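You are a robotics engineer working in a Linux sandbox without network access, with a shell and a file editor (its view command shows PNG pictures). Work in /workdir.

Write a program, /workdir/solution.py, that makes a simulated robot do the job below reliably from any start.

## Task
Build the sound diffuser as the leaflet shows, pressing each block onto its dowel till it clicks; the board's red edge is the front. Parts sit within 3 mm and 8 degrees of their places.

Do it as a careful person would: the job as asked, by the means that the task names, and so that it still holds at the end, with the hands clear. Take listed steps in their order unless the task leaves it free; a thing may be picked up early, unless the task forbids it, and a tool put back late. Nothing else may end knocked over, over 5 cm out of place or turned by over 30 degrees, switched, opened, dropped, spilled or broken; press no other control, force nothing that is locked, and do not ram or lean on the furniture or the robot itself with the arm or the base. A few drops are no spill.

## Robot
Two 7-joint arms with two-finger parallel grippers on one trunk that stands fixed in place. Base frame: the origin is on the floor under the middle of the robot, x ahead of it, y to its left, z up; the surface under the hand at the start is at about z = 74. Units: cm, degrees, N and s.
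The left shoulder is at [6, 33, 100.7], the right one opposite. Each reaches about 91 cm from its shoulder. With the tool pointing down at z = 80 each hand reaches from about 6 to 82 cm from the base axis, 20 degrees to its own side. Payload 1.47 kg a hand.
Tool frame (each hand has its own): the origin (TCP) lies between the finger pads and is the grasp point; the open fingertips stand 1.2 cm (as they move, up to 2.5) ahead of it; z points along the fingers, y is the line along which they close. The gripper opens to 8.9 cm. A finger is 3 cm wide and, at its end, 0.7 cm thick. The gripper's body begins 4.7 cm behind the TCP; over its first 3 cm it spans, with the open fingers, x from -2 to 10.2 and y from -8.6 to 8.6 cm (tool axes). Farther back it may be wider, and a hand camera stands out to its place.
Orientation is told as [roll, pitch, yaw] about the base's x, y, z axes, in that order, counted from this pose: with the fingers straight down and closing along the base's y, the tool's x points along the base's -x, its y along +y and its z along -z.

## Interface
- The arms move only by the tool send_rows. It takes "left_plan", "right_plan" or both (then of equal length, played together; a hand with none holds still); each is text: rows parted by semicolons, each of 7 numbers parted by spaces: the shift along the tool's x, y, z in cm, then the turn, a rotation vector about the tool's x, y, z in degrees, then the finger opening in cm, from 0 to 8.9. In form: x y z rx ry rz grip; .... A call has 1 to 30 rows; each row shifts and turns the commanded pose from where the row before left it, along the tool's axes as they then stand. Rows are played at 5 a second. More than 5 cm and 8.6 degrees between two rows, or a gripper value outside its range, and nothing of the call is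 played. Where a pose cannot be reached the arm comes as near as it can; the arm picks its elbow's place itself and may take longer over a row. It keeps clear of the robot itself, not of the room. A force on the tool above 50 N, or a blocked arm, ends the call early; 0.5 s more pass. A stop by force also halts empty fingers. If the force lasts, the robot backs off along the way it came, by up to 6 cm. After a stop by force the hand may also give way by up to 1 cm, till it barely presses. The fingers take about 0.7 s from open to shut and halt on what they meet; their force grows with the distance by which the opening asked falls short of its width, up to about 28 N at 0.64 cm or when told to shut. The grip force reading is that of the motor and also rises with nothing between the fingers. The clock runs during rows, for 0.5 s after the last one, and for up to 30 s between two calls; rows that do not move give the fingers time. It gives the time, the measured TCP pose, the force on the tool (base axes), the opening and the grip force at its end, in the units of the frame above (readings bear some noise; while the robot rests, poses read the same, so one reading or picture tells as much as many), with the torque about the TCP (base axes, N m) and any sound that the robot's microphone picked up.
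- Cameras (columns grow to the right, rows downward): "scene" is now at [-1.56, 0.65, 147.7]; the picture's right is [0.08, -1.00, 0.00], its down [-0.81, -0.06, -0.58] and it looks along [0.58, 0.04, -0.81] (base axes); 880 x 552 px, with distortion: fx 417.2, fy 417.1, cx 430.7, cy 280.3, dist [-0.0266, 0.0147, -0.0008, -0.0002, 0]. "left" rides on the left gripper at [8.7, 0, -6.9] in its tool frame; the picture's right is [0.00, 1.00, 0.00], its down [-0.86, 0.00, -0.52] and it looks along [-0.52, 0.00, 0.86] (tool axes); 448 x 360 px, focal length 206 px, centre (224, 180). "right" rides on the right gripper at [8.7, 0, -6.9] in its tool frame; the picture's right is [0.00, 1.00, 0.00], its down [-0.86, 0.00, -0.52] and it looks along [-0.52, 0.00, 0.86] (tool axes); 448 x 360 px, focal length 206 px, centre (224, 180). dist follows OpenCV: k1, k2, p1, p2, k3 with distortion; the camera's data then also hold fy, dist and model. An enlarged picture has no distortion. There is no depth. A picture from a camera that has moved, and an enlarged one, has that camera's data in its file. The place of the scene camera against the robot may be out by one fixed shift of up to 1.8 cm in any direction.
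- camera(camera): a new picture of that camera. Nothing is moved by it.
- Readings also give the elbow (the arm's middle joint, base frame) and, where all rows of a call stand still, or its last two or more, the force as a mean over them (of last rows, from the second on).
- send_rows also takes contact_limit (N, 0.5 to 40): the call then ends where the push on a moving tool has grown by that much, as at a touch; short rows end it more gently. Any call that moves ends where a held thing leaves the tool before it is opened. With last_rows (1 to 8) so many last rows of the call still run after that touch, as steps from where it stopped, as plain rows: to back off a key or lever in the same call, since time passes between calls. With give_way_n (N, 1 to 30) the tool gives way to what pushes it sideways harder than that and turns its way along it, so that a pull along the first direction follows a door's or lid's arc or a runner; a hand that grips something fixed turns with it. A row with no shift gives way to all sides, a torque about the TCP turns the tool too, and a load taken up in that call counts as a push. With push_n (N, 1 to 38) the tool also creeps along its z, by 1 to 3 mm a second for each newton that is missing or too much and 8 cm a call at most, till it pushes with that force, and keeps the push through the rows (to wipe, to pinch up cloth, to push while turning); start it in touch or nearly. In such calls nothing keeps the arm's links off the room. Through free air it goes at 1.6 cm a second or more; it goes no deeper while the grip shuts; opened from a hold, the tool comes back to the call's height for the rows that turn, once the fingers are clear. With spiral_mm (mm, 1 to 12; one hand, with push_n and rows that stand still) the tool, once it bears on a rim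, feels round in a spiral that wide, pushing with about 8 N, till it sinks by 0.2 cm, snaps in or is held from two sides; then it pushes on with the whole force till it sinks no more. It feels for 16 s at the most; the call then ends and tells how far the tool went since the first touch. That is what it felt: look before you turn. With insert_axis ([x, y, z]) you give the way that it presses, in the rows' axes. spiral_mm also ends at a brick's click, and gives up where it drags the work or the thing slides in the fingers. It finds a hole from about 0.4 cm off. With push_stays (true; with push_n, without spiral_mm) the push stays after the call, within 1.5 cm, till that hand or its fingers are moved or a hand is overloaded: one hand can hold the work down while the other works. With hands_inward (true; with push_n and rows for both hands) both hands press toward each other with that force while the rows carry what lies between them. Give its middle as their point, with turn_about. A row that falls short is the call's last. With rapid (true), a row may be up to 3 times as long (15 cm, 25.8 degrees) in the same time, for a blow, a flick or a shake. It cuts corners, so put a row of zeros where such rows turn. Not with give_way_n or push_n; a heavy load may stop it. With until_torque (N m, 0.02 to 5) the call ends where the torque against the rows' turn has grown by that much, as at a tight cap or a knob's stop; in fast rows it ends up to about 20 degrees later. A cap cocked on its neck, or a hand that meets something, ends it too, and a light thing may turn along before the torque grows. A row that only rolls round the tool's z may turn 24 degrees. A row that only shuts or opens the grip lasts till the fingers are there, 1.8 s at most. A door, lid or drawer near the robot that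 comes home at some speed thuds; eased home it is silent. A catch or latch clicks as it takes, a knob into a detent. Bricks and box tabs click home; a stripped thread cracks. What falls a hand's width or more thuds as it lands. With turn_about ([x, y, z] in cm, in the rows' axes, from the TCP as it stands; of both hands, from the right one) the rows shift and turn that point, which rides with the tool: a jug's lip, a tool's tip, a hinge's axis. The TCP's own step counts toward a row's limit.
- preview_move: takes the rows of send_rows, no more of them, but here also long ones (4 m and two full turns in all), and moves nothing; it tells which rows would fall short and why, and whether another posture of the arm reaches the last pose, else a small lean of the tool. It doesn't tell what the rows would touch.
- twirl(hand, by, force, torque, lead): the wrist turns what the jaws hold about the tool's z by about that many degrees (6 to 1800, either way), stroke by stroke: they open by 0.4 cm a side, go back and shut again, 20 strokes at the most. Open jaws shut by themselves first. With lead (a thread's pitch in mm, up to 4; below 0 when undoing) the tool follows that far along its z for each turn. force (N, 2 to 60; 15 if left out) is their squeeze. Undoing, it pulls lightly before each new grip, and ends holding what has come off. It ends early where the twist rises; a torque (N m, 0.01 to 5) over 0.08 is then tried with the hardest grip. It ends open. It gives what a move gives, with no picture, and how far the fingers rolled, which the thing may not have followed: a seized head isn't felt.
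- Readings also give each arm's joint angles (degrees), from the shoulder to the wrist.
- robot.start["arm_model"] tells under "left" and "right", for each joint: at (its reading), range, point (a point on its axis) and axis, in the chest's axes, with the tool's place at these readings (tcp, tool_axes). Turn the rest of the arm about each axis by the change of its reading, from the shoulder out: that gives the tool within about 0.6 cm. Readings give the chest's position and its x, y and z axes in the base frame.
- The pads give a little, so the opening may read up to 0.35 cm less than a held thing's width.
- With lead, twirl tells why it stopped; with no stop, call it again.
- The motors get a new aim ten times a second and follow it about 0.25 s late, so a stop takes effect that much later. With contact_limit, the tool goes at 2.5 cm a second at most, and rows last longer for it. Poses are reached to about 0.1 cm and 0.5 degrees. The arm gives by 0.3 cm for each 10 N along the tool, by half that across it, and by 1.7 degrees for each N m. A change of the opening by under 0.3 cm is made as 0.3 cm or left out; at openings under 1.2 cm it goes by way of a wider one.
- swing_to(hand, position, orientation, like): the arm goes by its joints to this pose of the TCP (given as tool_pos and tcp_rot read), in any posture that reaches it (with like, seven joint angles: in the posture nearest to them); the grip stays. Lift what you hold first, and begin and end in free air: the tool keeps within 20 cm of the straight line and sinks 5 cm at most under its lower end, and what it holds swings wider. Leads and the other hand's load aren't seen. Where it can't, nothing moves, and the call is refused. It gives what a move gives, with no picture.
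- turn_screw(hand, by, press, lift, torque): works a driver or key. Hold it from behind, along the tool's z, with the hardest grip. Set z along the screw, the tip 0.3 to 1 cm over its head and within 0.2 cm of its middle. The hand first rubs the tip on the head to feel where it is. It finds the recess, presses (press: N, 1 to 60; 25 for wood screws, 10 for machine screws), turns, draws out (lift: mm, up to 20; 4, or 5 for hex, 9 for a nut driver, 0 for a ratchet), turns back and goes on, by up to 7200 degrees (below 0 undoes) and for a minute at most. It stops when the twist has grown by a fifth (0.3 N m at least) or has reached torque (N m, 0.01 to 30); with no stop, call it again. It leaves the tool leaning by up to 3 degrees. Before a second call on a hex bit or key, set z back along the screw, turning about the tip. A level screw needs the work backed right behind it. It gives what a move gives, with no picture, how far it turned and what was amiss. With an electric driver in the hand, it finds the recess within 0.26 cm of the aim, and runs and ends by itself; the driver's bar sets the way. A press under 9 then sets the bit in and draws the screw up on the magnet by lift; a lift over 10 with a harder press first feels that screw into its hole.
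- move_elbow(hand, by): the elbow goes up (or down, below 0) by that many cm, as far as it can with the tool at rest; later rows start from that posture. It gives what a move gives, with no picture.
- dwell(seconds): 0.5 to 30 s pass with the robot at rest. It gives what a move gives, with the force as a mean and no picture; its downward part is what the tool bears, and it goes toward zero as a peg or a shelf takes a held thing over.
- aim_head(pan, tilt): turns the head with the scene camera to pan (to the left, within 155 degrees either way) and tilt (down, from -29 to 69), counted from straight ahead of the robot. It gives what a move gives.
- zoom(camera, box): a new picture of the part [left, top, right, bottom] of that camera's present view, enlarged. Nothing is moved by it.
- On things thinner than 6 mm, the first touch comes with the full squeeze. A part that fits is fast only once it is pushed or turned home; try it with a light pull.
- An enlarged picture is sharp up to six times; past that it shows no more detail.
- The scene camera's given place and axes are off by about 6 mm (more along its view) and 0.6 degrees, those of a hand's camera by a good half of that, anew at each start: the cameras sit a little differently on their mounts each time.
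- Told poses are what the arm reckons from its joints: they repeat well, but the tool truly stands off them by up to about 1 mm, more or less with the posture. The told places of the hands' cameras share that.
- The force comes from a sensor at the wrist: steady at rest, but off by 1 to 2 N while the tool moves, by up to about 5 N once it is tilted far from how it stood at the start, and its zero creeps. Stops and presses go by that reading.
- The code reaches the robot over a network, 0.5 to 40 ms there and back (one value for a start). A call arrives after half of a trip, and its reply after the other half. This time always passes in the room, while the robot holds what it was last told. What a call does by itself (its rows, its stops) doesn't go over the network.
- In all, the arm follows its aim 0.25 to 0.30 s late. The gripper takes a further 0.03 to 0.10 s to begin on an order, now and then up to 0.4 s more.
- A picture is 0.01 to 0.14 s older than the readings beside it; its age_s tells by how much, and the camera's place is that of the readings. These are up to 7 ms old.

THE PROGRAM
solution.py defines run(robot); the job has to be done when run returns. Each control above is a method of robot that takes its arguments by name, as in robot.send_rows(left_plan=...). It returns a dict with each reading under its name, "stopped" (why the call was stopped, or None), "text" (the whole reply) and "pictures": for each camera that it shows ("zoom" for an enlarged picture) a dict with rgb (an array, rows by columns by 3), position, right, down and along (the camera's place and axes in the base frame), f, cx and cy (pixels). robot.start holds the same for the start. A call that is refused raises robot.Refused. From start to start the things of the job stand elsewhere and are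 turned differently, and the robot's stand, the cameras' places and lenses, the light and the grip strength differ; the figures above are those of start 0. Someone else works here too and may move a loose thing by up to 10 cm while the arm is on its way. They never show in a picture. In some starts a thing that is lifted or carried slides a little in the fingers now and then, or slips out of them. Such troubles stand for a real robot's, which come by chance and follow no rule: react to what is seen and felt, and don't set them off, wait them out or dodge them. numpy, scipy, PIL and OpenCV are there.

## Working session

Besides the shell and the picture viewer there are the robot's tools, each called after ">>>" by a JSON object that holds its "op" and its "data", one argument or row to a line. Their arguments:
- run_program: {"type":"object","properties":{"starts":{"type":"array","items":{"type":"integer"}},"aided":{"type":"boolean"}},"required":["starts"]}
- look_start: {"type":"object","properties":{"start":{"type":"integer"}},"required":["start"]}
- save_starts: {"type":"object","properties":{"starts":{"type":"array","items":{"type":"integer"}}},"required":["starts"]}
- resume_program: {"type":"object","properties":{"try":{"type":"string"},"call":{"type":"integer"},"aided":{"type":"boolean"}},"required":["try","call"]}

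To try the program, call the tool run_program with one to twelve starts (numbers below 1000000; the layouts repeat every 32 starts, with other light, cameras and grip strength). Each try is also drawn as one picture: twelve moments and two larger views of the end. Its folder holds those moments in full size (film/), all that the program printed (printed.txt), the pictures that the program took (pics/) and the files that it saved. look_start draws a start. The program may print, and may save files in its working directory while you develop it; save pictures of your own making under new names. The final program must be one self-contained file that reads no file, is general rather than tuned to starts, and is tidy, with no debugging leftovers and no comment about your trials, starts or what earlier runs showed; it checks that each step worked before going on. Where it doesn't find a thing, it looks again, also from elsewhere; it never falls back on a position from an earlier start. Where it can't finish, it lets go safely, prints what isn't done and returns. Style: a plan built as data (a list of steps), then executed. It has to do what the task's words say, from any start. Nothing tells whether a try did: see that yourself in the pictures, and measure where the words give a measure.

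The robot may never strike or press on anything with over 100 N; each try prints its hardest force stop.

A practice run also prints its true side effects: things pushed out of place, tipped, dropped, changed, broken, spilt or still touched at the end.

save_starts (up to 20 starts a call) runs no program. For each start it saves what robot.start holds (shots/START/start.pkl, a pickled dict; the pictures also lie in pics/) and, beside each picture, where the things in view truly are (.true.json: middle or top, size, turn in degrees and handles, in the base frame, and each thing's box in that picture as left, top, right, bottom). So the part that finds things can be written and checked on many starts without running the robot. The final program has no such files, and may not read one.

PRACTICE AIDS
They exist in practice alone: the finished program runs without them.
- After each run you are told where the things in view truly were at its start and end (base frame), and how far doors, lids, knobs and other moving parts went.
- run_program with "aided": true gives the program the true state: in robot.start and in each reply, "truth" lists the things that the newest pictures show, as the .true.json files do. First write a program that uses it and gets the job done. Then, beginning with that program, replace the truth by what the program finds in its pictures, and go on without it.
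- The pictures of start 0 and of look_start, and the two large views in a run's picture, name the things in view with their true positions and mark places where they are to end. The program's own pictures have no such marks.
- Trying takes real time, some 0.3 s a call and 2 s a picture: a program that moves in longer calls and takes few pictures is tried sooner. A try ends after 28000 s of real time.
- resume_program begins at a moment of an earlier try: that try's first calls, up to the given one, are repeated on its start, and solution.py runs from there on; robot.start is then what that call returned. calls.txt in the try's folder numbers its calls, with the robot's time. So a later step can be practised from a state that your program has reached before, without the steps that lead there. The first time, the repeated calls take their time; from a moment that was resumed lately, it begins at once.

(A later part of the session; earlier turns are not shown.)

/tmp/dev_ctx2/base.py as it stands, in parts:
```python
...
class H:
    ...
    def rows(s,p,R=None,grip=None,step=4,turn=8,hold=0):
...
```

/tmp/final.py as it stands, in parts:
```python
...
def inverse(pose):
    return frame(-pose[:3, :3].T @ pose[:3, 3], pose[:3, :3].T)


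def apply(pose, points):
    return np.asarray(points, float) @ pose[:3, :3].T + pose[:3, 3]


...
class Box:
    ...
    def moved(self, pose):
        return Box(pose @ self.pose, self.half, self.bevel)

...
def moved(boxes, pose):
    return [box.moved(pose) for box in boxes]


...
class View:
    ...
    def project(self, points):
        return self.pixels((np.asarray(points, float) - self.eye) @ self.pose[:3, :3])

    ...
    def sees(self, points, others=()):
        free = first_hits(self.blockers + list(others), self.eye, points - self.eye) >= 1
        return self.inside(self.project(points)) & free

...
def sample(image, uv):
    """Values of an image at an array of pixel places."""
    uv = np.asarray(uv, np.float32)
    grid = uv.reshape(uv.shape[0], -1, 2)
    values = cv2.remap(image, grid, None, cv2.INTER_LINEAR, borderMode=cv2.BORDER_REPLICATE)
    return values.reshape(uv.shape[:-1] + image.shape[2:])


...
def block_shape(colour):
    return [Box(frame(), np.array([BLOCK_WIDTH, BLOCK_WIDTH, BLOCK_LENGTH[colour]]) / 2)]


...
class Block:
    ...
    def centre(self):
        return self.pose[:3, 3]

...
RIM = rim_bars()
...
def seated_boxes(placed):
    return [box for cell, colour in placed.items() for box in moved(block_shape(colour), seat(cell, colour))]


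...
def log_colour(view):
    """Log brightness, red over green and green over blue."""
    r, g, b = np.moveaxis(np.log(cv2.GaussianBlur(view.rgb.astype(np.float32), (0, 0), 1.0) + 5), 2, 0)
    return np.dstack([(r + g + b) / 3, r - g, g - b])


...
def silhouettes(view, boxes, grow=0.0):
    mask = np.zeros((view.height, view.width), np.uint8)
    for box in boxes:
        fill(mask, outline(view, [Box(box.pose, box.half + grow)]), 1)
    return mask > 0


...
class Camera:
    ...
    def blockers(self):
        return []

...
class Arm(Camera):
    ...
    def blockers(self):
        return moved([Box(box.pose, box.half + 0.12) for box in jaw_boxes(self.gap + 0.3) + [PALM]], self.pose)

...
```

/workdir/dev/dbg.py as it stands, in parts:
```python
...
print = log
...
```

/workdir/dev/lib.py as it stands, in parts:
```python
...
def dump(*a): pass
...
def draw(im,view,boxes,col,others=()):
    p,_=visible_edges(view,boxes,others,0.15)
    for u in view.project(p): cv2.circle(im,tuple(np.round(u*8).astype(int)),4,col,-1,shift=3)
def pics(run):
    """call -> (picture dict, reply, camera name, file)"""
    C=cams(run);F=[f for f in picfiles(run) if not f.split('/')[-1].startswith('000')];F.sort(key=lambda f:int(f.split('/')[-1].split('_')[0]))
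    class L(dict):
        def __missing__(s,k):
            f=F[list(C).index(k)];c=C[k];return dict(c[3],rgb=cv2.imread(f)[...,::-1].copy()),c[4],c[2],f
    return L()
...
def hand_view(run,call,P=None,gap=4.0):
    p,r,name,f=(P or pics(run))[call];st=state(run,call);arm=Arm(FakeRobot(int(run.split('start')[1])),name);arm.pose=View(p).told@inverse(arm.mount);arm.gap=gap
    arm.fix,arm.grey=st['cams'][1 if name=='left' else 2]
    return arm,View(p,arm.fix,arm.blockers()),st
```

```bash
cd /workdir && grep -v "hole \|track board\|checkpoint\|survey" runs/017_start3/log.txt | cut -c8-150 | awk -F'[# ]' '$2>=392 && $2<=414'; echo; grep -v "hole \|track board\|checkpoint\|survey" runs/017_start21/log.txt | cut -c8-150 | awk -F'[# ]' '$2>=335 && $2<=361'; echo;  grep -v "hole \|track board\|checkpoint" runs/017_start11/log.txt | cut -c8-150 | awk -F'[# ]' '$2>=1322 && $2<=1356'
```

```text
#394 MOVE right orange stand from [ 62.76 -40.13  76.  ] to [ 63.  -49.   76.5] tilt -30/60 cost 2.5 open 5.7 cert 1.0
#397   sight block share 1.00 n 40 moved [-0.07 -0.29 -0.04] 1.0
#403    refused 3 it found no way there; nothing moved from [-11.3  22.9   4.2 123.1  59.6  14.8  94.3] to [-40.82  22.42  11.4  138.   -37.32 
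#407   sight hold share 0.97 n 56 moved [-0.1  -0.1   0.19] [-0.04  0.06 -0.06] paint 0.87
#410   set down at [ 0.03  0.02 -0.15] F [ 0.3 -0.2  0.3]
#412 MOVE right orange insert from [ 63.  -49.   76.5] to [65.41  9.16 78.12] tilt -12/-12 cost 2.9 open 5.7 cert 4.0
#413 Trouble with 'press a orange block on in column 2, row 2 from the front': the right arm has no free way.
#414 Trouble with 'press a orange block on in column 2, row 2 from the front': the right arm has no free way.

#336    refused 3 it found no way there; nothing moved from [ 81.2  26.1   1.8 116.1 -86.7  74.5 140.7] to [ 81.8   46.81  -1.09 101.63 -89.12 
#337    refused 2 it found no way there; nothing moved from [ 81.2  26.1   1.8 116.1 -86.7  74.5 140.7] to [ 81.5   36.45   0.35 108.87 -87.91 
#338    refused 1 it found no way there; nothing moved from [ 81.2  26.1   1.8 116.1 -86.7  74.5 140.7] to [ 81.35  31.28   1.08 112.48 -87.31 
#339    refused 0 it found no way there; nothing moved from [ 81.2  26.1   1.8 116.1 -86.7  74.5 140.7] to [ 81.27  28.69   1.44 114.29 -87.   
#341    refused 0 it found no way there; nothing moved from [106.3  31.6 -27.4 114.7 -77.8  62.5 140.2] to [ 81.35  31.28   1.08 112.48 -87.31 
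#343    refused 1 it found no way there; nothing moved from [117.8  39.3 -42.1 113.5 -70.2  53.7 138.8] to [ 81.5   36.45   0.35 108.87 -87.91 
#344    refused 0 it found no way there; nothing moved from [117.8  39.3 -42.1 113.5 -70.2  53.7 138.8] to [ 99.65  37.88 -20.87 111.18 -79.06 
#346    refused 0 it found no way there; nothing moved from [115.6  43.6 -40.  112.2 -69.3  52.6 138.7] to [ 81.5   36.45   0.35 108.87 -87.91 
#348    refused 2 it found no way there; nothing moved from [124.4  51.4 -52.1 110.8 -58.8  44.3 135.7] to [ 81.8   46.81  -1.09 101.63 -89.12 
#350    refused 1 it found no way there; nothing moved from [102.1  48.7 -25.4 106.3 -74.9  58.9 141.8] to [ 81.8   46.81  -1.09 101.63 -89.12 
#352    refused 0 it found no way there; nothing moved from [ 91.2  47.7 -12.3 103.8 -82.3  66.  144.2] to [ 81.8   46.81  -1.09 101.63 -89.12 
#354   sight hold share 1.00 n 76 moved [-0.09  0.02  0.24] [-0.03 -0.    0.06] paint 0.96
#357   set down at [ 0.06 -0.02  0.38] F [ 0.9 -0.2  1.2]
#359 MOVE right orange insert from [37.5 20.  76.5] to [54.96  3.8  78.24] tilt 0/-0 cost 1.5 open 5.7 cert 5.0
#360 Trouble with 'press a orange block on in column 1, row 3 from the front': the right arm has no free way.
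#361 Trouble with 'press a orange block on in column 1, row 3 from the front': the right arm has no free way.

#1323   sight hold share 0.94 n 60 moved [-1.   -0.    1.07] [ 0.02 -0.54 -0.02] paint 0.97
#1326   set down at [ 0.    0.04 -0.02] F [0.9 0.  0.4]
#1328 MOVE left blue insert from [49.5 -7.  79. ] to [67.7  17.5  80.63] tilt 0/-0 cost 1.8 open 5.7 cert 3.0
#1334   sight block share 0.62 n 35 moved [ 0.05 -0.07 -0.01] 1.9
#1334 Trouble with 'press a blue block on in column 1, row 2 from the front': the blue block is not where it was.
#1340   survey {'c': 0, 'o': 0, 't': 0, 'b': 0} missing ['blue']
#1348   stray? blue at [50.57 -7.34 78.  ] views 3 middle [49.07 -7.34 79.75]
#1348   stray blue share 0.86 cover 0.92 n 185 at [49.4  -7.1  78.95] axis [0.   0.01 1.  ]
#1348 Trouble with 'press a blue block on in column 1, row 2 from the front': no blue block can be brought to its dowel.
#1354   survey {'c': 0, 'o': 0, 't': 0, 'b': 1} missing []
#1355 Trouble with 'press a blue block on in column 1, row 2 from the front': no blue block can be brought to its dowel.
```

```bash
cd /workdir && for s in 26 31 11 29 16 2 25 3; do grep -v "hole \|track board\|checkpoint\|survey" runs/017_start$s/log.txt | grep -B3 "!!.*left the\|not where it was\|missed the\|arrive (None" | grep -v "Trouble\|==\|^--\|stray\|push\|snap" | sed -E "s/stopped \(.*/SLIP/; s/ +/ /g; s/^/$s /" | cut -c1-125; done | grep -v "set down\|sight hold" | head -90
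```

```text
26  613.9 #519 MOVE left teal stand from [51.63 25.28 76. ] to [51. 6.5 77.75] tilt -30/60 cost 2.6 open 5.7 cert 3.0
26  617.8 #522 sight block share 0.58 n 28 moved [ 0.06 0.06 -0.01] 1.1
26  736.2 #605 MOVE left teal insert from [52.5 -1. 77.75] to [79.89 8.44 79.34] tilt 24/24 cost 2.4 open 5.7 cert 6.0
26  746.6 #611 sight block share 0.66 n 23 moved [-0.28 0.02 -0. ] 0.0
26  902.5 #725 MOVE left teal stand from [71.27 19.7 76. ] to [66. 27.5 77.75] tilt -15/75 cost 3.0 open 5.7 cert 1.0
26  907.7 #728 sight block share 0.69 n 33 moved [-0.05 -0.13 -0.01] 0.9
26 1199.4 #941 MOVE right blue stand from [ 70.37 -47.33 76. ] to [ 63. -47.5 79. ] tilt -15/75 cost 2.7 open 5.7 cert 2.0
26 1203.2 #944 sight block share 0.64 n 36 moved [ 0.03 -0.16 -0.01] 0.7
31  704.5 #558 MOVE right orange insert from [ 61.5 -53.5 76.5] to [63.53 -4.73 78.52] tilt 0/-0 cost 1.5 open 5.7 cert 4.0
31  713.2 #563 sight block share 1.00 n 40 moved [-0.02 0.05 0.01] 0.0
31  726.1 #571 !! ['heard: thud', 'SLIP
11  288.5 #253 MOVE left cream insert from [42.76 13.03 75.25] to [77.17 14.23 76.85] tilt 12/12 cost 2.7 open 5.7 cert 1.0
11  293.5 #256 sight block share 1.00 n 32 moved [ 0.06 0.2 -0.01] 0.4
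11  699.4 #588 MOVE left orange insert from [43.5 9.5 76.5] to [68.22 13.45 78.17] tilt 0/-0 cost 2.0 open 5.7 cert 5.0
11  708.2 #593 sight block share 1.00 n 40 moved [ 0.34 -0.11 -0.01] 2.9
11  718.2 #599 !! ['SLIP
11 1213.1 #980 MOVE left teal insert from [58.5 62. 77.75] to [63.8 12.98 79.41] tilt 0/-0 cost 2.2 open 5.7 cert 4.0
11 1218.7 #985 sight block share 0.67 n 32 moved [ 0.01 -0.06 -0.01] 0.7
11 1673.2 #1328 MOVE left blue insert from [49.5 -7. 79. ] to [67.7 17.5 80.63] tilt 0/-0 cost 1.8 open 5.7 cert 3.0
11 1684.3 #1334 sight block share 0.62 n 35 moved [ 0.05 -0.07 -0.01] 1.9
29  61.1 #85 MOVE right cream insert from [36.85 34.75 75.25] to [77.24 -1.56 77.05] tilt 24/24 cost 3.0 open 5.7 cert 1.0
29  71.5 #89 sight block share 0.96 n 27 moved [-0.84 -0.77 -0. ] 1.2
29  505.1 #440 refused 2 it found no way there; nothing moved from [ 60.5 34.2 1.8 88.2 -45.3 89.7 119.2] to [ 82.13 36.8 -0.
29  506.0 #442 refused 1 it found no way there; nothing moved from [ 70.4 35.5 1.9 87.7 -55.6 94.6 124.4] to [ 82.13 36.8 -0.
29  506.9 #444 refused 0 it found no way there; nothing moved from [ 75.4 36. 1.9 87.8 -60.9 96.9 126.8] to [ 82.13 36.8 -0.3
29  541.8 #473 refused 2 it found no way there; nothing moved from [ 76.8 24.6 1.5 97.1 -55.8 88.3 126. ] to [ 76.96 33.6 0.5
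29  541.8 #474 refused 1 it found no way there; nothing moved from [ 76.8 24.6 1.5 97.1 -55.8 88.3 126. ] to [ 76.88 29.1 1. 
29  541.8 #475 refused 0 it found no way there; nothing moved from [ 76.8 24.6 1.5 97.1 -55.8 88.3 126. ] to [ 76.84 26.85 1.
16  62.8 #84 MOVE left cream insert from [53.54 53.11 75.25] to [75.35 4.36 77.05] tilt 24/24 cost 3.0 open 5.7 cert 1.0
16  72.3 #87 sight block share 1.00 n 32 moved [-0.12 0.24 -0.01] 0.1
16  335.1 #308 MOVE right orange insert from [ 49.5 -40. 76.5] to [74.97 -3.79 78.19] tilt 24/24 cost 2.1 open 5.7 cert 5.0
16  344.2 #314 sight block share 1.00 n 34 moved [0.07 0.04 0. ] 0.1
16  354.5 #321 !! ['SLIP
16  360.0 #329 MOVE right orange insert from [ 56.21 -31.55 76.5 ] to [74.97 -3.79 78.19] tilt -24/-24 cost 2.3 open 5.7 cert
16  364.7 #332 sight block share 0.45 n 14 moved [0.18 0.45 0. ] 0.6
16  933.4 #766 MOVE left teal insert from [54. 33.5 77.75] to [63.05 4.52 79.57] tilt 0/-0 cost 1.8 open 5.7 cert 1.0
16  937.5 #769 sight block share 1.00 n 48 moved [-0.01 -0.12 -0.02] 0.4
16  947.0 #775 !! ['SLIP
2  636.2 #542 MOVE right teal stand from [45.93 11.69 76. ] to [46.5 11. 77.75] tilt -30/60 cost 2.3 open 5.7 cert 1.0
2  646.1 #547 sight block share 0.65 n 31 moved [-0.06 0.15 -0.02] 0.3
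2  673.3 #565 MOVE left teal stand from [49.95 26.05 76. ] to [51. 27.5 77.75] tilt -30/60 cost 2.5 open 5.7 cert 2.0
2  682.5 #570 sight block share 0.50 n 24 moved [-0.05 0.18 -0.01] 0.9
2  790.9 #649 MOVE left teal stand from [71.58 49.26 76. ] to [64.5 45.5 77.75] tilt -30/60 cost 2.4 open 5.7 cert 3.0
2  795.9 #652 sight block share 0.54 n 26 moved [ 0.07 0.28 -0.01] 1.5
2 1006.3 #801 MOVE left teal insert from [64.5 45.5 77.75] to [61.02 -7.97 79.35] tilt 0/0 cost 1.9 open 5.7 cert 6.0
2 1010.9 #805 sight block share 0.77 n 37 moved [ 0. -0.15 -0.01] 0.9
2 1021.2 #811 !! ['SLIP
2 1026.4 #819 MOVE left teal lay from [75.79 33.75 76. ] to [66. 33.5 76. ] tilt -30/-30 cost 1.8 open 5.7 cert 2.0
2 1033.7 #822 sight block share 0.56 n 27 moved [ 0.03 0.04 -0.01] 0.0
2 1053.2 #835 MOVE left teal lay from [82.63 26.2 76. ] to [64.5 23. 76. ] tilt 22/0 cost 4.2 open 6.8 cert 1.0
2 1059.3 #838 sight block share 0.81 n 39 moved [ 0.05 -0.11 0. ] 0.5
2 1071.5 #845 !! ['SLIP
2 1077.1 #854 MOVE left teal lay from [75.69 25.29 76. ] to [64.5 24.5 76. ] tilt 15/15 cost 1.8 open 5.7 cert 2.0
2 1083.1 #857 sight block share 0.69 n 33 moved [ 0.06 0.01 -0.01] 0.1
2 1393.7 #1076 MOVE right blue stand from [ 59.73 -29.86 76. ] to [ 60. -32.5 79. ] tilt 45/-45 cost 2.0 open 5.7 cert 2.0
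2 1399.6 #1079 sight block share 0.86 n 38 moved [-0.03 -0.14 -0. ] 0.1
2 1412.6 #1086 !! ['SLIP
2 1536.7 #1180 MOVE left blue insert from [ 45. -11.5 79. ] to [69.44 4.34 80.71] tilt 12/12 cost 2.3 open 5.7 cert 1.0
2 1539.4 #1183 sight block share 0.64 n 28 moved [-0.33 -0.05 -0.01] 0.1
2 1588.7 #1215 MOVE left blue insert from [46.5 2. 79. ] to [69.44 4.34 80.71] tilt 12/12 cost 2.3 open 5.7 cert 1.0
2 1597.6 #1220 sight block share 0.64 n 28 moved [-0.34 -0.29 -0. ] 1.3
25  974.1 #789 MOVE left teal stand from [78.67 20.01 76. ] to [64.5 26. 77.75] tilt 45/-45 cost 2.2 open 5.7 cert 3.0
25  979.4 #792 sight block share 0.97 n 35 moved [ 0.41 0.04 -0.01] 0.1
25  988.9 #798 !! ['SLIP
25 1080.9 #870 MOVE right blue stand from [ 37.74 -28.96 76. ] to [43.5 2. 79. ] tilt -30/60 cost 2.9 open 5.7 cert 2.0
25 1084.8 #873 sight block share 0.70 n 39 moved [-0.13 -0.23 -0.02] 0.6
3  111.6 #123 MOVE left cream insert from [47.31 45.7 75.25] to [69.62 1.06 76.82] tilt 12/12 cost 2.8 open 5.7 cert 1.0
3  116.5 #126 sight block share 1.00 n 32 moved [-0.15 0.03 -0.01] 0.6
```

```bash
cd /workdir && f() { grep -v "hole \|track board\|checkpoint\|survey" runs/017_start$1/log.txt | cut -c8- | sed -E 's/ +/ /g; s/stopped.*//' | cut -c1-135 | awk -F'[# ]' -v a=$2 -v b=$3 '$2>=a && $2<=b'; }; f 11 80 156 | grep -v "coax r 0.12\|coax r 0.19"; echo; f 31 1190 1256 | grep -v "coax r 0.12\|coax r 0.19\|set down"
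```

```text
#84 MOVE left cream insert from [68.66 30.86 75.25] to [77.79 13.57 77.05] tilt 24/24 cost 3.0 open 5.7 cert 1.0
#87 sight block share 1.00 n 28 moved [ 0.34 0.25 -0.01] 0.1
#97 sight hold share 0.78 n 31 moved [ 0.18 0.01 -0.1 ] [ 0. -14.56 0. ] paint 0.71
#97 sight board share 0.71 n 153 moved [-0.08 0.22 -0.11] 0.49
#102 sight hold share 0.82 n 33 moved [ 0.07 0.02 -0.06] [ 0.01 -0.26 0. ] paint 0.77
#102 sight board share 0.71 n 132 moved [ 0.01 -0.06 -0.03] 0.17
#105 lowered to [ 0.01 -0.01 1.61] entry 1.2 F [-0.3 0.2 0. ] T [-0.01 -0.01 0. ] 
#106 coax r 0.06 at [-0.11 0.07 1.12] F [ 1.2 0. -0.9]
#107 lowered to [-0.01 -0.04 1.12] entry 1.2 F [0.5 0.4 0.6] T [-0.02 0.03 -0.01] 
#108 coax r 0.06 at [ 0.02 -0.01 1.12] F [-0.4 0.2 5.5]
#111 coax r 0.27 at [0.01 0.1 1.07] F [0. 0.8 5. ]
#115 sight hold share 0.82 n 33 moved [-0. 0.01 -0.06] [ 0.02 -0.11 -0.01] paint 0.71
#115 sight board share 0.75 n 144 moved [-0.07 -0.15 -0.03] 0.81
#120 sight hold share 0.82 n 33 moved [0. 0. 0.02] [ 0.01 -0.09 -0.01] paint 0.68
#120 sight board share 0.74 n 142 moved [0. 0.01 0.01] 0.02
#123 lowered to [-0.02 0.09 1.14] entry 1.2 F [0.4 0. 0.5] T [-0.02 0.06 0. ] 
#124 coax r 0.06 at [-0.02 0.03 1.12] F [-3.6 0.7 6.9]
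#127 coax r 0.27 at [0.06 0.03 1.09] F [0.5 0.4 4.7]
#131 sight hold share 0.85 n 34 moved [-0.03 -0.01 0. ] [ 0. 0.16 -0.01] paint 0.79
#131 sight board share 0.73 n 135 moved [-0.03 -0.01 -0.01] 0.20
#136 sight hold share 0.78 n 31 moved [-0.02 0.01 -0.01] [0.01 0.11 0. ] paint 0.80
#136 sight board share 0.82 n 148 moved [-0.06 -0.02 0.01] 0.07
#139 lowered to [0.02 0. 1.47] entry 1.2 F [-1. 0.1 -0.7] T [-0.02 0.02 -0.01] 
#140 coax r 0.06 at [-0.07 0.01 1.09] F [ 0.4 -0.1 0. ]
#141 lowered to [0.03 0. 1.04] entry 1.2 F [ 0.2 -0.1 0.1] T [0. 0.04 0.02] 
#142 coax r 0.06 at [0.02 0. 1.04] F [-1.2 0.7 5.4]
#145 coax r 0.27 at [0. 0.03 0.99] F [-0.8 0.3 4.4]
#146 Trouble with 'press a cream block on in column 2, row 4 from the front': the cream block does not go onto its dowel.
#149 sight hold share 0.82 n 33 moved [-0.04 0. 0.07] [-0. 0.15 0. ] paint 0.73
#152 sight hold share 0.80 n 32 moved [ 0.03 -0. -0.01] [ 0. -0.04 -0. ] paint 1.00
#154 set down at [ 0.01 -0. 0.56] F [0. 0.1 0.2]
#154 Trouble aside something is in the way on the table

#1190 MOVE right blue insert from [ 64.5 -44.5 79. ] to [69.9 6.68 81.01] tilt 45/45 cost 3.3 open 5.7 cert 5.0
#1193 sight block share 1.00 n 24 moved [-0.05 -0.09 0. ] 0.2
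#1204 sight hold share 0.57 n 23 moved [-0.03 -0. 0.07] [-0. -0.21 -0. ] paint 1.00
#1204 sight board share 0.66 n 360 moved [-0.13 0.05 -0.02] 0.37
#1209 sight hold share 0.75 n 30 moved [-0.28 0.01 -1.02] [ 0.01 -12.59 0.01] paint 0.99
#1209 sight board share 0.67 n 359 moved [-0.05 0.03 0.01] 0.06
#1214 sight hold share 0.78 n 31 moved [-0.1 0. 0.01] [-0. 0.13 0. ] paint 0.97
#1214 sight board share 0.72 n 371 moved [ 0.09 -0. -0.04] 0.06
#1217 lowered to [-0.07 0.01 4.87] entry 10.0 F [ 1.3 -0.2 0.6] T [-0.01 0.12 0.06] 
#1218 coax r 0.06 at [-0.03 -0.01 4.89] F [0.6 0. 4.3]
#1221 coax r 0.27 at [-0.08 0.01 4.87] F [-1. -1.3 4.9]
#1225 sight hold share 0.78 n 31 moved [-0.02 0. -0.01] [-0. 0.08 0.01] paint 0.99
#1225 sight board share 0.70 n 357 moved [ 0.03 -0.02 -0.04] 0.22
#1230 sight hold share 0.75 n 30 moved [ 0.02 0. -0. ] [ 0.01 -0.06 0.01] paint 0.98
#1230 sight board share 0.68 n 360 moved [ 0.02 0.04 -0.04] 0.13
#1233 lowered to [-0.05 -0.02 4.99] entry 10.0 F [ 1.4 -0.2 0.6] T [-0.05 0.07 0.05] 
#1234 coax r 0.06 at [-0.03 0.04 4.96] F [1. 0.3 4.3]
#1237 coax r 0.27 at [-0.13 0.08 4.94] F [-0.6 -0.3 4.8]
#1241 sight hold share 0.75 n 30 moved [0. 0. 0.01] [-0. -0.15 0.01] paint 0.98
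#1241 sight board share 0.70 n 358 moved [-0. 0.01 -0.01] 0.17
#1246 sight hold share 0.78 n 31 moved [-0. 0.01 -0.02] [0.01 0.08 0.01] paint 0.99
#1246 sight board share 0.67 n 345 moved [ 0.04 -0. -0.02] 0.04
#1249 lowered to [0.03 0.06 5.01] entry 10.0 F [ 1.5 -0.3 0.5] T [0.02 0.07 0.08] 
#1250 coax r 0.06 at [ 0.02 -0.04 5.02] F [2.3 0.4 3.9]
#1253 coax r 0.27 at [-0.08 0. 4.99] F [-0.4 -0.8 4.4]
#1254 Trouble with 'press a blue block on in column 1, row 2 from the front': the blue block does not go onto its dowel.
```

```bash
cd /workdir && cat >> dev/lib.py <<'EOF'
def dumps(run,kind):
    out=[]
    with open(f'runs/{run}/dump.pkl','rb') as f:
        while 1:
            try: c=pickle.load(f)
            except EOFError: return out
            if c[0]==kind: out.append(c[1:])
EOF
cat > /tmp/a.py <<'EOF'
exec(open('/workdir/dev/lib.py').read())
n=0;rows=[]
for run in sorted(glob.glob('runs/017_*')):
    run=run[5:];P=pics(run)
    for call,colour,name,pose,gap,exp,held,best in dumps(run,'hold'):
        d=held[:3,3]-exp[:3,3];r=Rotation.from_matrix(held[:3,:3]@exp[:3,:3].T).as_rotvec(degrees=True)[1]
        eye=apply(inverse(exp),(8.7,0,-6.9));faces=(np.abs(eye)>block_shape(colour)[0].half+1.2).sum()
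        n+=1
        if np.linalg.norm(d)>0.45 or abs(r)>3 or best==0:
            g=-pose[2,:3]
            print(run[9:],call,colour[0],'f',faces,'d %.2f %.2f r %.1f'%(d[0],d[2],r),'g %.1f %.1f'%(g[0],g[2]),'b %.2f'%best,end=' | ' if len(rows)%2==0 else '\n');rows.append((run,call))
print(n,len(rows))
EOF
python /tmp/a.py
```

```text
11 97 c f 2 d 0.18 -0.10 r -14.6 g -0.4 0.9 b 1.00 | 11 181 c f 2 d 0.20 -0.11 r -14.5 g -0.4 0.9 b 0.99
11 358 c f 2 d -0.47 0.27 r -0.8 g -0.2 1.0 b 1.29 | 11 399 c f 2 d -0.19 0.79 r 0.4 g -0.0 1.0 b 1.08
11 798 t f 2 d -0.52 0.50 r -0.0 g -0.9 0.5 b 1.46 | 11 1077 b f 2 d -0.08 0.45 r 0.5 g -0.4 0.9 b 1.24
11 1142 b f 2 d -0.60 1.11 r 0.3 g -0.4 0.9 b 1.29 | 11 1197 b f 1 d 0.19 -0.75 r -2.0 g -0.7 0.7 b 1.28
11 1204 b f 1 d -0.38 0.93 r 2.1 g -0.7 0.7 b 1.39 | 11 1323 b f 1 d -1.00 1.07 r -0.5 g 0.7 0.7 b 1.33
16 357 o f 2 d -0.03 0.40 r 3.2 g -0.3 1.0 b 1.45 | 16 1013 b f 1 d 1.45 2.09 r 1.2 g 0.7 0.7 b 1.29
16 1094 b f 2 d -0.22 0.48 r -0.3 g 0.0 1.0 b 1.43 | 2 364 o f 2 d -0.41 1.04 r 1.4 g -0.4 0.9 b 1.15
2 426 o f 2 d 0.82 1.06 r 12.4 g 0.0 1.0 b 0.94 | 2 429 o f 2 d -0.90 1.70 r 10.6 g 0.0 1.0 b 1.28
2 971 t f 1 d -0.32 0.33 r 0.5 g 0.7 0.7 b 1.12 | 2 1029 b f 1 d -0.06 0.64 r -0.4 g 0.7 0.7 b 1.20
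2 1210 b f 1 d -0.09 0.80 r 0.3 g 0.5 0.9 b 1.15 | 2 1296 b f 2 d 0.07 1.78 r 0.5 g 0.0 1.0 b 1.25
2 1355 b f 1 d -0.07 0.84 r 0.2 g 0.5 0.9 b 1.11 | 20 314 c f 2 d 0.16 -0.55 r 0.1 g -0.0 1.0 b 1.25
20 407 c f 2 d 0.13 -0.53 r -0.0 g 0.0 1.0 b 1.27 | 20 471 c f 2 d 0.07 -0.50 r 0.1 g -0.0 1.0 b 1.21
21 223 c f 2 d -0.02 -0.27 r -3.2 g -0.0 1.0 b 1.14 | 25 362 o f 2 d -0.31 0.57 r 2.6 g -0.4 0.9 b 1.37
25 402 o f 2 d -0.42 0.34 r 1.2 g -1.0 0.3 b 1.30 | 26 139 c f 1 d -0.48 0.26 r -1.2 g -0.6 0.8 b 1.22
26 315 o f 1 d -0.42 0.16 r -2.2 g -0.6 0.8 b 1.30 | 26 831 t f 2 d -0.29 0.34 r 0.0 g 0.2 1.0 b 1.42
26 1149 b f 1 d -0.20 0.50 r 2.1 g -0.5 0.9 b 1.15 | 29 919 b f 1 d -0.33 0.54 r 1.1 g 0.9 0.5 b 1.31
29 1089 b f 1 d 0.05 0.82 r -0.6 g 0.7 0.7 b 1.32 | 31 182 c f 2 d -0.07 0.46 r -0.8 g 0.2 1.0 b 1.28
31 261 c f 2 d -0.04 0.72 r 0.1 g 0.0 1.0 b 1.11 | 31 477 o f 1 d -0.59 0.34 r -1.8 g -0.7 0.7 b 1.42
31 593 o f 2 d -0.09 0.45 r -0.0 g -0.0 1.0 b 1.36 | 31 661 t f 2 d -0.59 1.79 r -0.9 g -0.4 0.9 b 1.33
31 1060 b f 1 d 0.74 -0.85 r 0.7 g -0.7 0.7 b 1.19 | 31 1067 b f 1 d -0.90 0.90 r -0.1 g -0.7 0.7 b 1.41
31 1153 b f 2 d -0.31 1.77 r -0.0 g -0.2 1.0 b 1.36 | 31 1209 b f 1 d -0.28 -1.02 r -12.6 g -0.7 0.7 b 1.08
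31 1287 b f 1 d -1.14 -0.28 r -11.1 g -0.7 0.7 b 1.21 | 6 198 c f 1 d -0.52 0.27 r -0.9 g -0.6 0.8 b 1.21
6 243 c f 1 d -0.59 0.10 r -14.3 g -0.6 0.8 b 1.22 | 557 45
```

```bash
cd /workdir && cat >> dev/lib.py <<'EOF'
def hold_cases(pattern):
    for run in sorted(glob.glob('runs/'+pattern)):
        run=run[5:];P=pics(run)
        for call,colour,name,pose,gap,exp,held,best in dumps(run,'hold'):
            yield run,call,colour,pose,gap,exp,held,(lambda run=run,call=call,P=P,gap=gap:hand_view(run,call,P,gap))
def bright(view,g=0.6): return np.clip(255*(view.rgb[...,::-1]/255.)**g,0,255).astype(np.uint8).copy()
def grid(ims,cols,scale,out='v/m.png'):
    ims=[cv2.resize(i,(int(448*scale),int(360*scale)),interpolation=cv2.INTER_AREA) for i in ims];ims+=[ims[0]*0]*(-len(ims)%cols)
    cv2.imwrite(out,np.vstack([np.hstack(ims[k:k+cols]) for k in range(0,len(ims),cols)]))
EOF
cat > /tmp/a.py <<'EOF'
exec(open('/workdir/dev/lib.py').read())
want={(11,97),(31,1209),(31,1060),(2,426),(2,429),(11,1197),(16,1013),(31,1204)};ims=[]
for run,call,colour,pose,gap,exp,held,get in hold_cases('017_*'):
    if (int(run[9:]),call) in want:
        arm,view,st=get();im=bright(view);print(run,call,gap)
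        draw(im,view,moved(block_shape(colour),pose@exp),(0,0,255));draw(im,view,moved(block_shape(colour),pose@held),(0,255,0));ims.append(im)
grid(ims,4,0.66)
EOF
python /tmp/a.py
```

```text
017_start11 97 3.99
017_start11 1197 3.99
017_start16 1013 4.0
017_start2 426 4.0
017_start2 429 4.0
017_start31 1060 4.0
017_start31 1204 4.0
017_start31 1209 4.0
```

View /workdir/v/m.png

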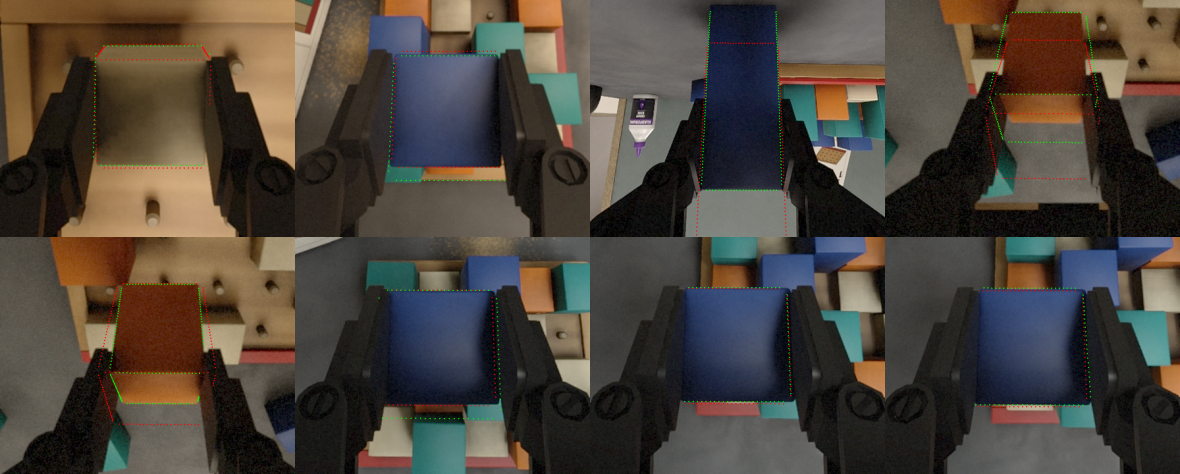

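```bash
cd /workdir && cat > /tmp/a.py <<'EOF'
exec(open('/workdir/dev/lib.py').read())
import collections
acc=collections.defaultdict(list);keep=[]
for run,call,colour,pose,gap,exp,held,get in hold_cases('017_*'):
    arm,view,st=get()
    keep.append(dict(run=run,call=call,colour=colour,pose=pose,gap=gap,exp=exp,held=held,pic=dict(rgb=view.rgb,position=view.told[:3,3],right=view.told[:3,0],down=view.told[:3,1],along=view.told[:3,2],f=view.focal[0],cx=view.centre[0]+.5,cy=view.centre[1]+.5),fix=arm.fix,grey=arm.grey))
    L=log_colour(view)-arm.grey
    box=moved(block_shape(colour),pose@held)
    ins=silhouettes(view,box,-0.35)&~silhouettes(view,view.blockers[:0])
    ys,xs=np.nonzero(ins);k=np.random.choice(len(ys),60);acc[colour,run].append(L[ys[k],xs[k]])
    if colour=='cream' and np.linalg.norm(pose[:2,3]-st['board'][:2,3])<12:
        pts=apply(st['board'],np.c_[np.random.uniform(-9,9,200),np.random.uniform(-7,7,200),np.full(200,1.8)])
        ok=view.sees(pts,box+moved(seated_boxes(st['placed'])+RIM,st['board']))
        if ok.any(): acc['wood',run].append(sample(L.astype(np.float32),view.project(pts[ok])[:,None])[:,0])
pickle.dump(keep,open('v/holds.pkl','wb'))
for c in ('cream','wood','blue','teal'):
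    for run in sorted({r for _,r in acc})[::3]:
        if acc[c,run]:
            a=np.vstack(acc[c,run]);print(c,run[9:],*[np.percentile(a[:,k],[5,50,95]) for k in range(3)])
EOF
python /tmp/a.py
```

```text
cream 1 [-0.57  0.22  0.83] [0.06 0.11 0.21] [0.17 0.32 0.53]
cream 2 [-0.81 -0.15  0.88] [0.05 0.15 0.2 ] [0.19 0.47 0.55]
cream 25 [-1.01 -0.21  0.53] [0.05 0.12 0.22] [0.2  0.42 0.58]
cream 3 [-0.88 -0.12  0.87] [0.07 0.17 0.21] [0.21 0.44 0.51]
wood 1 [-1.09  0.47  1.04] [0.19 0.26 0.52] [0.25 0.41 0.78]
wood 2 [-1.24  0.12  0.88] [0.17 0.3  0.55] [0.25 0.57 0.78]
wood 25 [-1.24  0.17  0.75] [0.17 0.28 0.53] [0.27 0.54 0.77]
wood 3 [-1.28  0.24  0.86] [0.2  0.32 0.53] [0.3  0.6  0.77]
blue 1 [-1.97 -1.27 -0.01] [-0.47 -0.31 -0.07] [-0.81 -0.66 -0.32]
blue 2 [-1.92 -1.28 -0.22] [-0.44 -0.23 -0.06] [-0.85 -0.59 -0.25]
blue 25 [-1.91 -1.23  0.12] [-0.44 -0.26 -0.09] [-0.79 -0.62 -0.29]
teal 1 [-1.6  -0.84  0.23] [-1.34 -1.09 -0.43] [-0.    0.07  0.19]
teal 2 [-1.76 -0.95  0.23] [-1.37 -1.01 -0.45] [-0.02  0.09  0.21]
teal 25 [-1.75 -1.11  0.25] [-1.25 -0.99 -0.55] [0.   0.1  0.21]
```

```bash
cd /workdir; ls; wc -l dev/*.py
```

```text
dev
m.py
pics
runs
shots
solution.py
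st.py
start0
v
   519 dev/act.py
   229 dev/arm.py
    51 dev/base.py
    30 dev/build.py
    99 dev/dbg.py
    27 dev/e1.py
    16 dev/e2.py
    44 dev/e3.py
    38 dev/e4.py
    33 dev/e5.py
    19 dev/e6.py
    29 dev/e7.py
    10 dev/ed.py
   325 dev/find.py
    19 dev/g.py
   109 dev/geo.py
    29 dev/head.py
    41 dev/kin0.py
    83 dev/kit.py
    51 dev/lib.py
    10 dev/mont.py
   326 dev/plan.py
    99 dev/room.py
   162 dev/scene.py
    22 dev/st2.py
    20 dev/sum.py
    17 dev/t1.py
    37 dev/t2.py
    22 dev/t3.py
    24 dev/t4.py
    39 dev/t5.py
    13 dev/t6.py
    28 dev/t7.py
    31 dev/t8.py
     8 dev/t9.py
   175 dev/vis.py
    24 dev/x1.py
  2858 total
```

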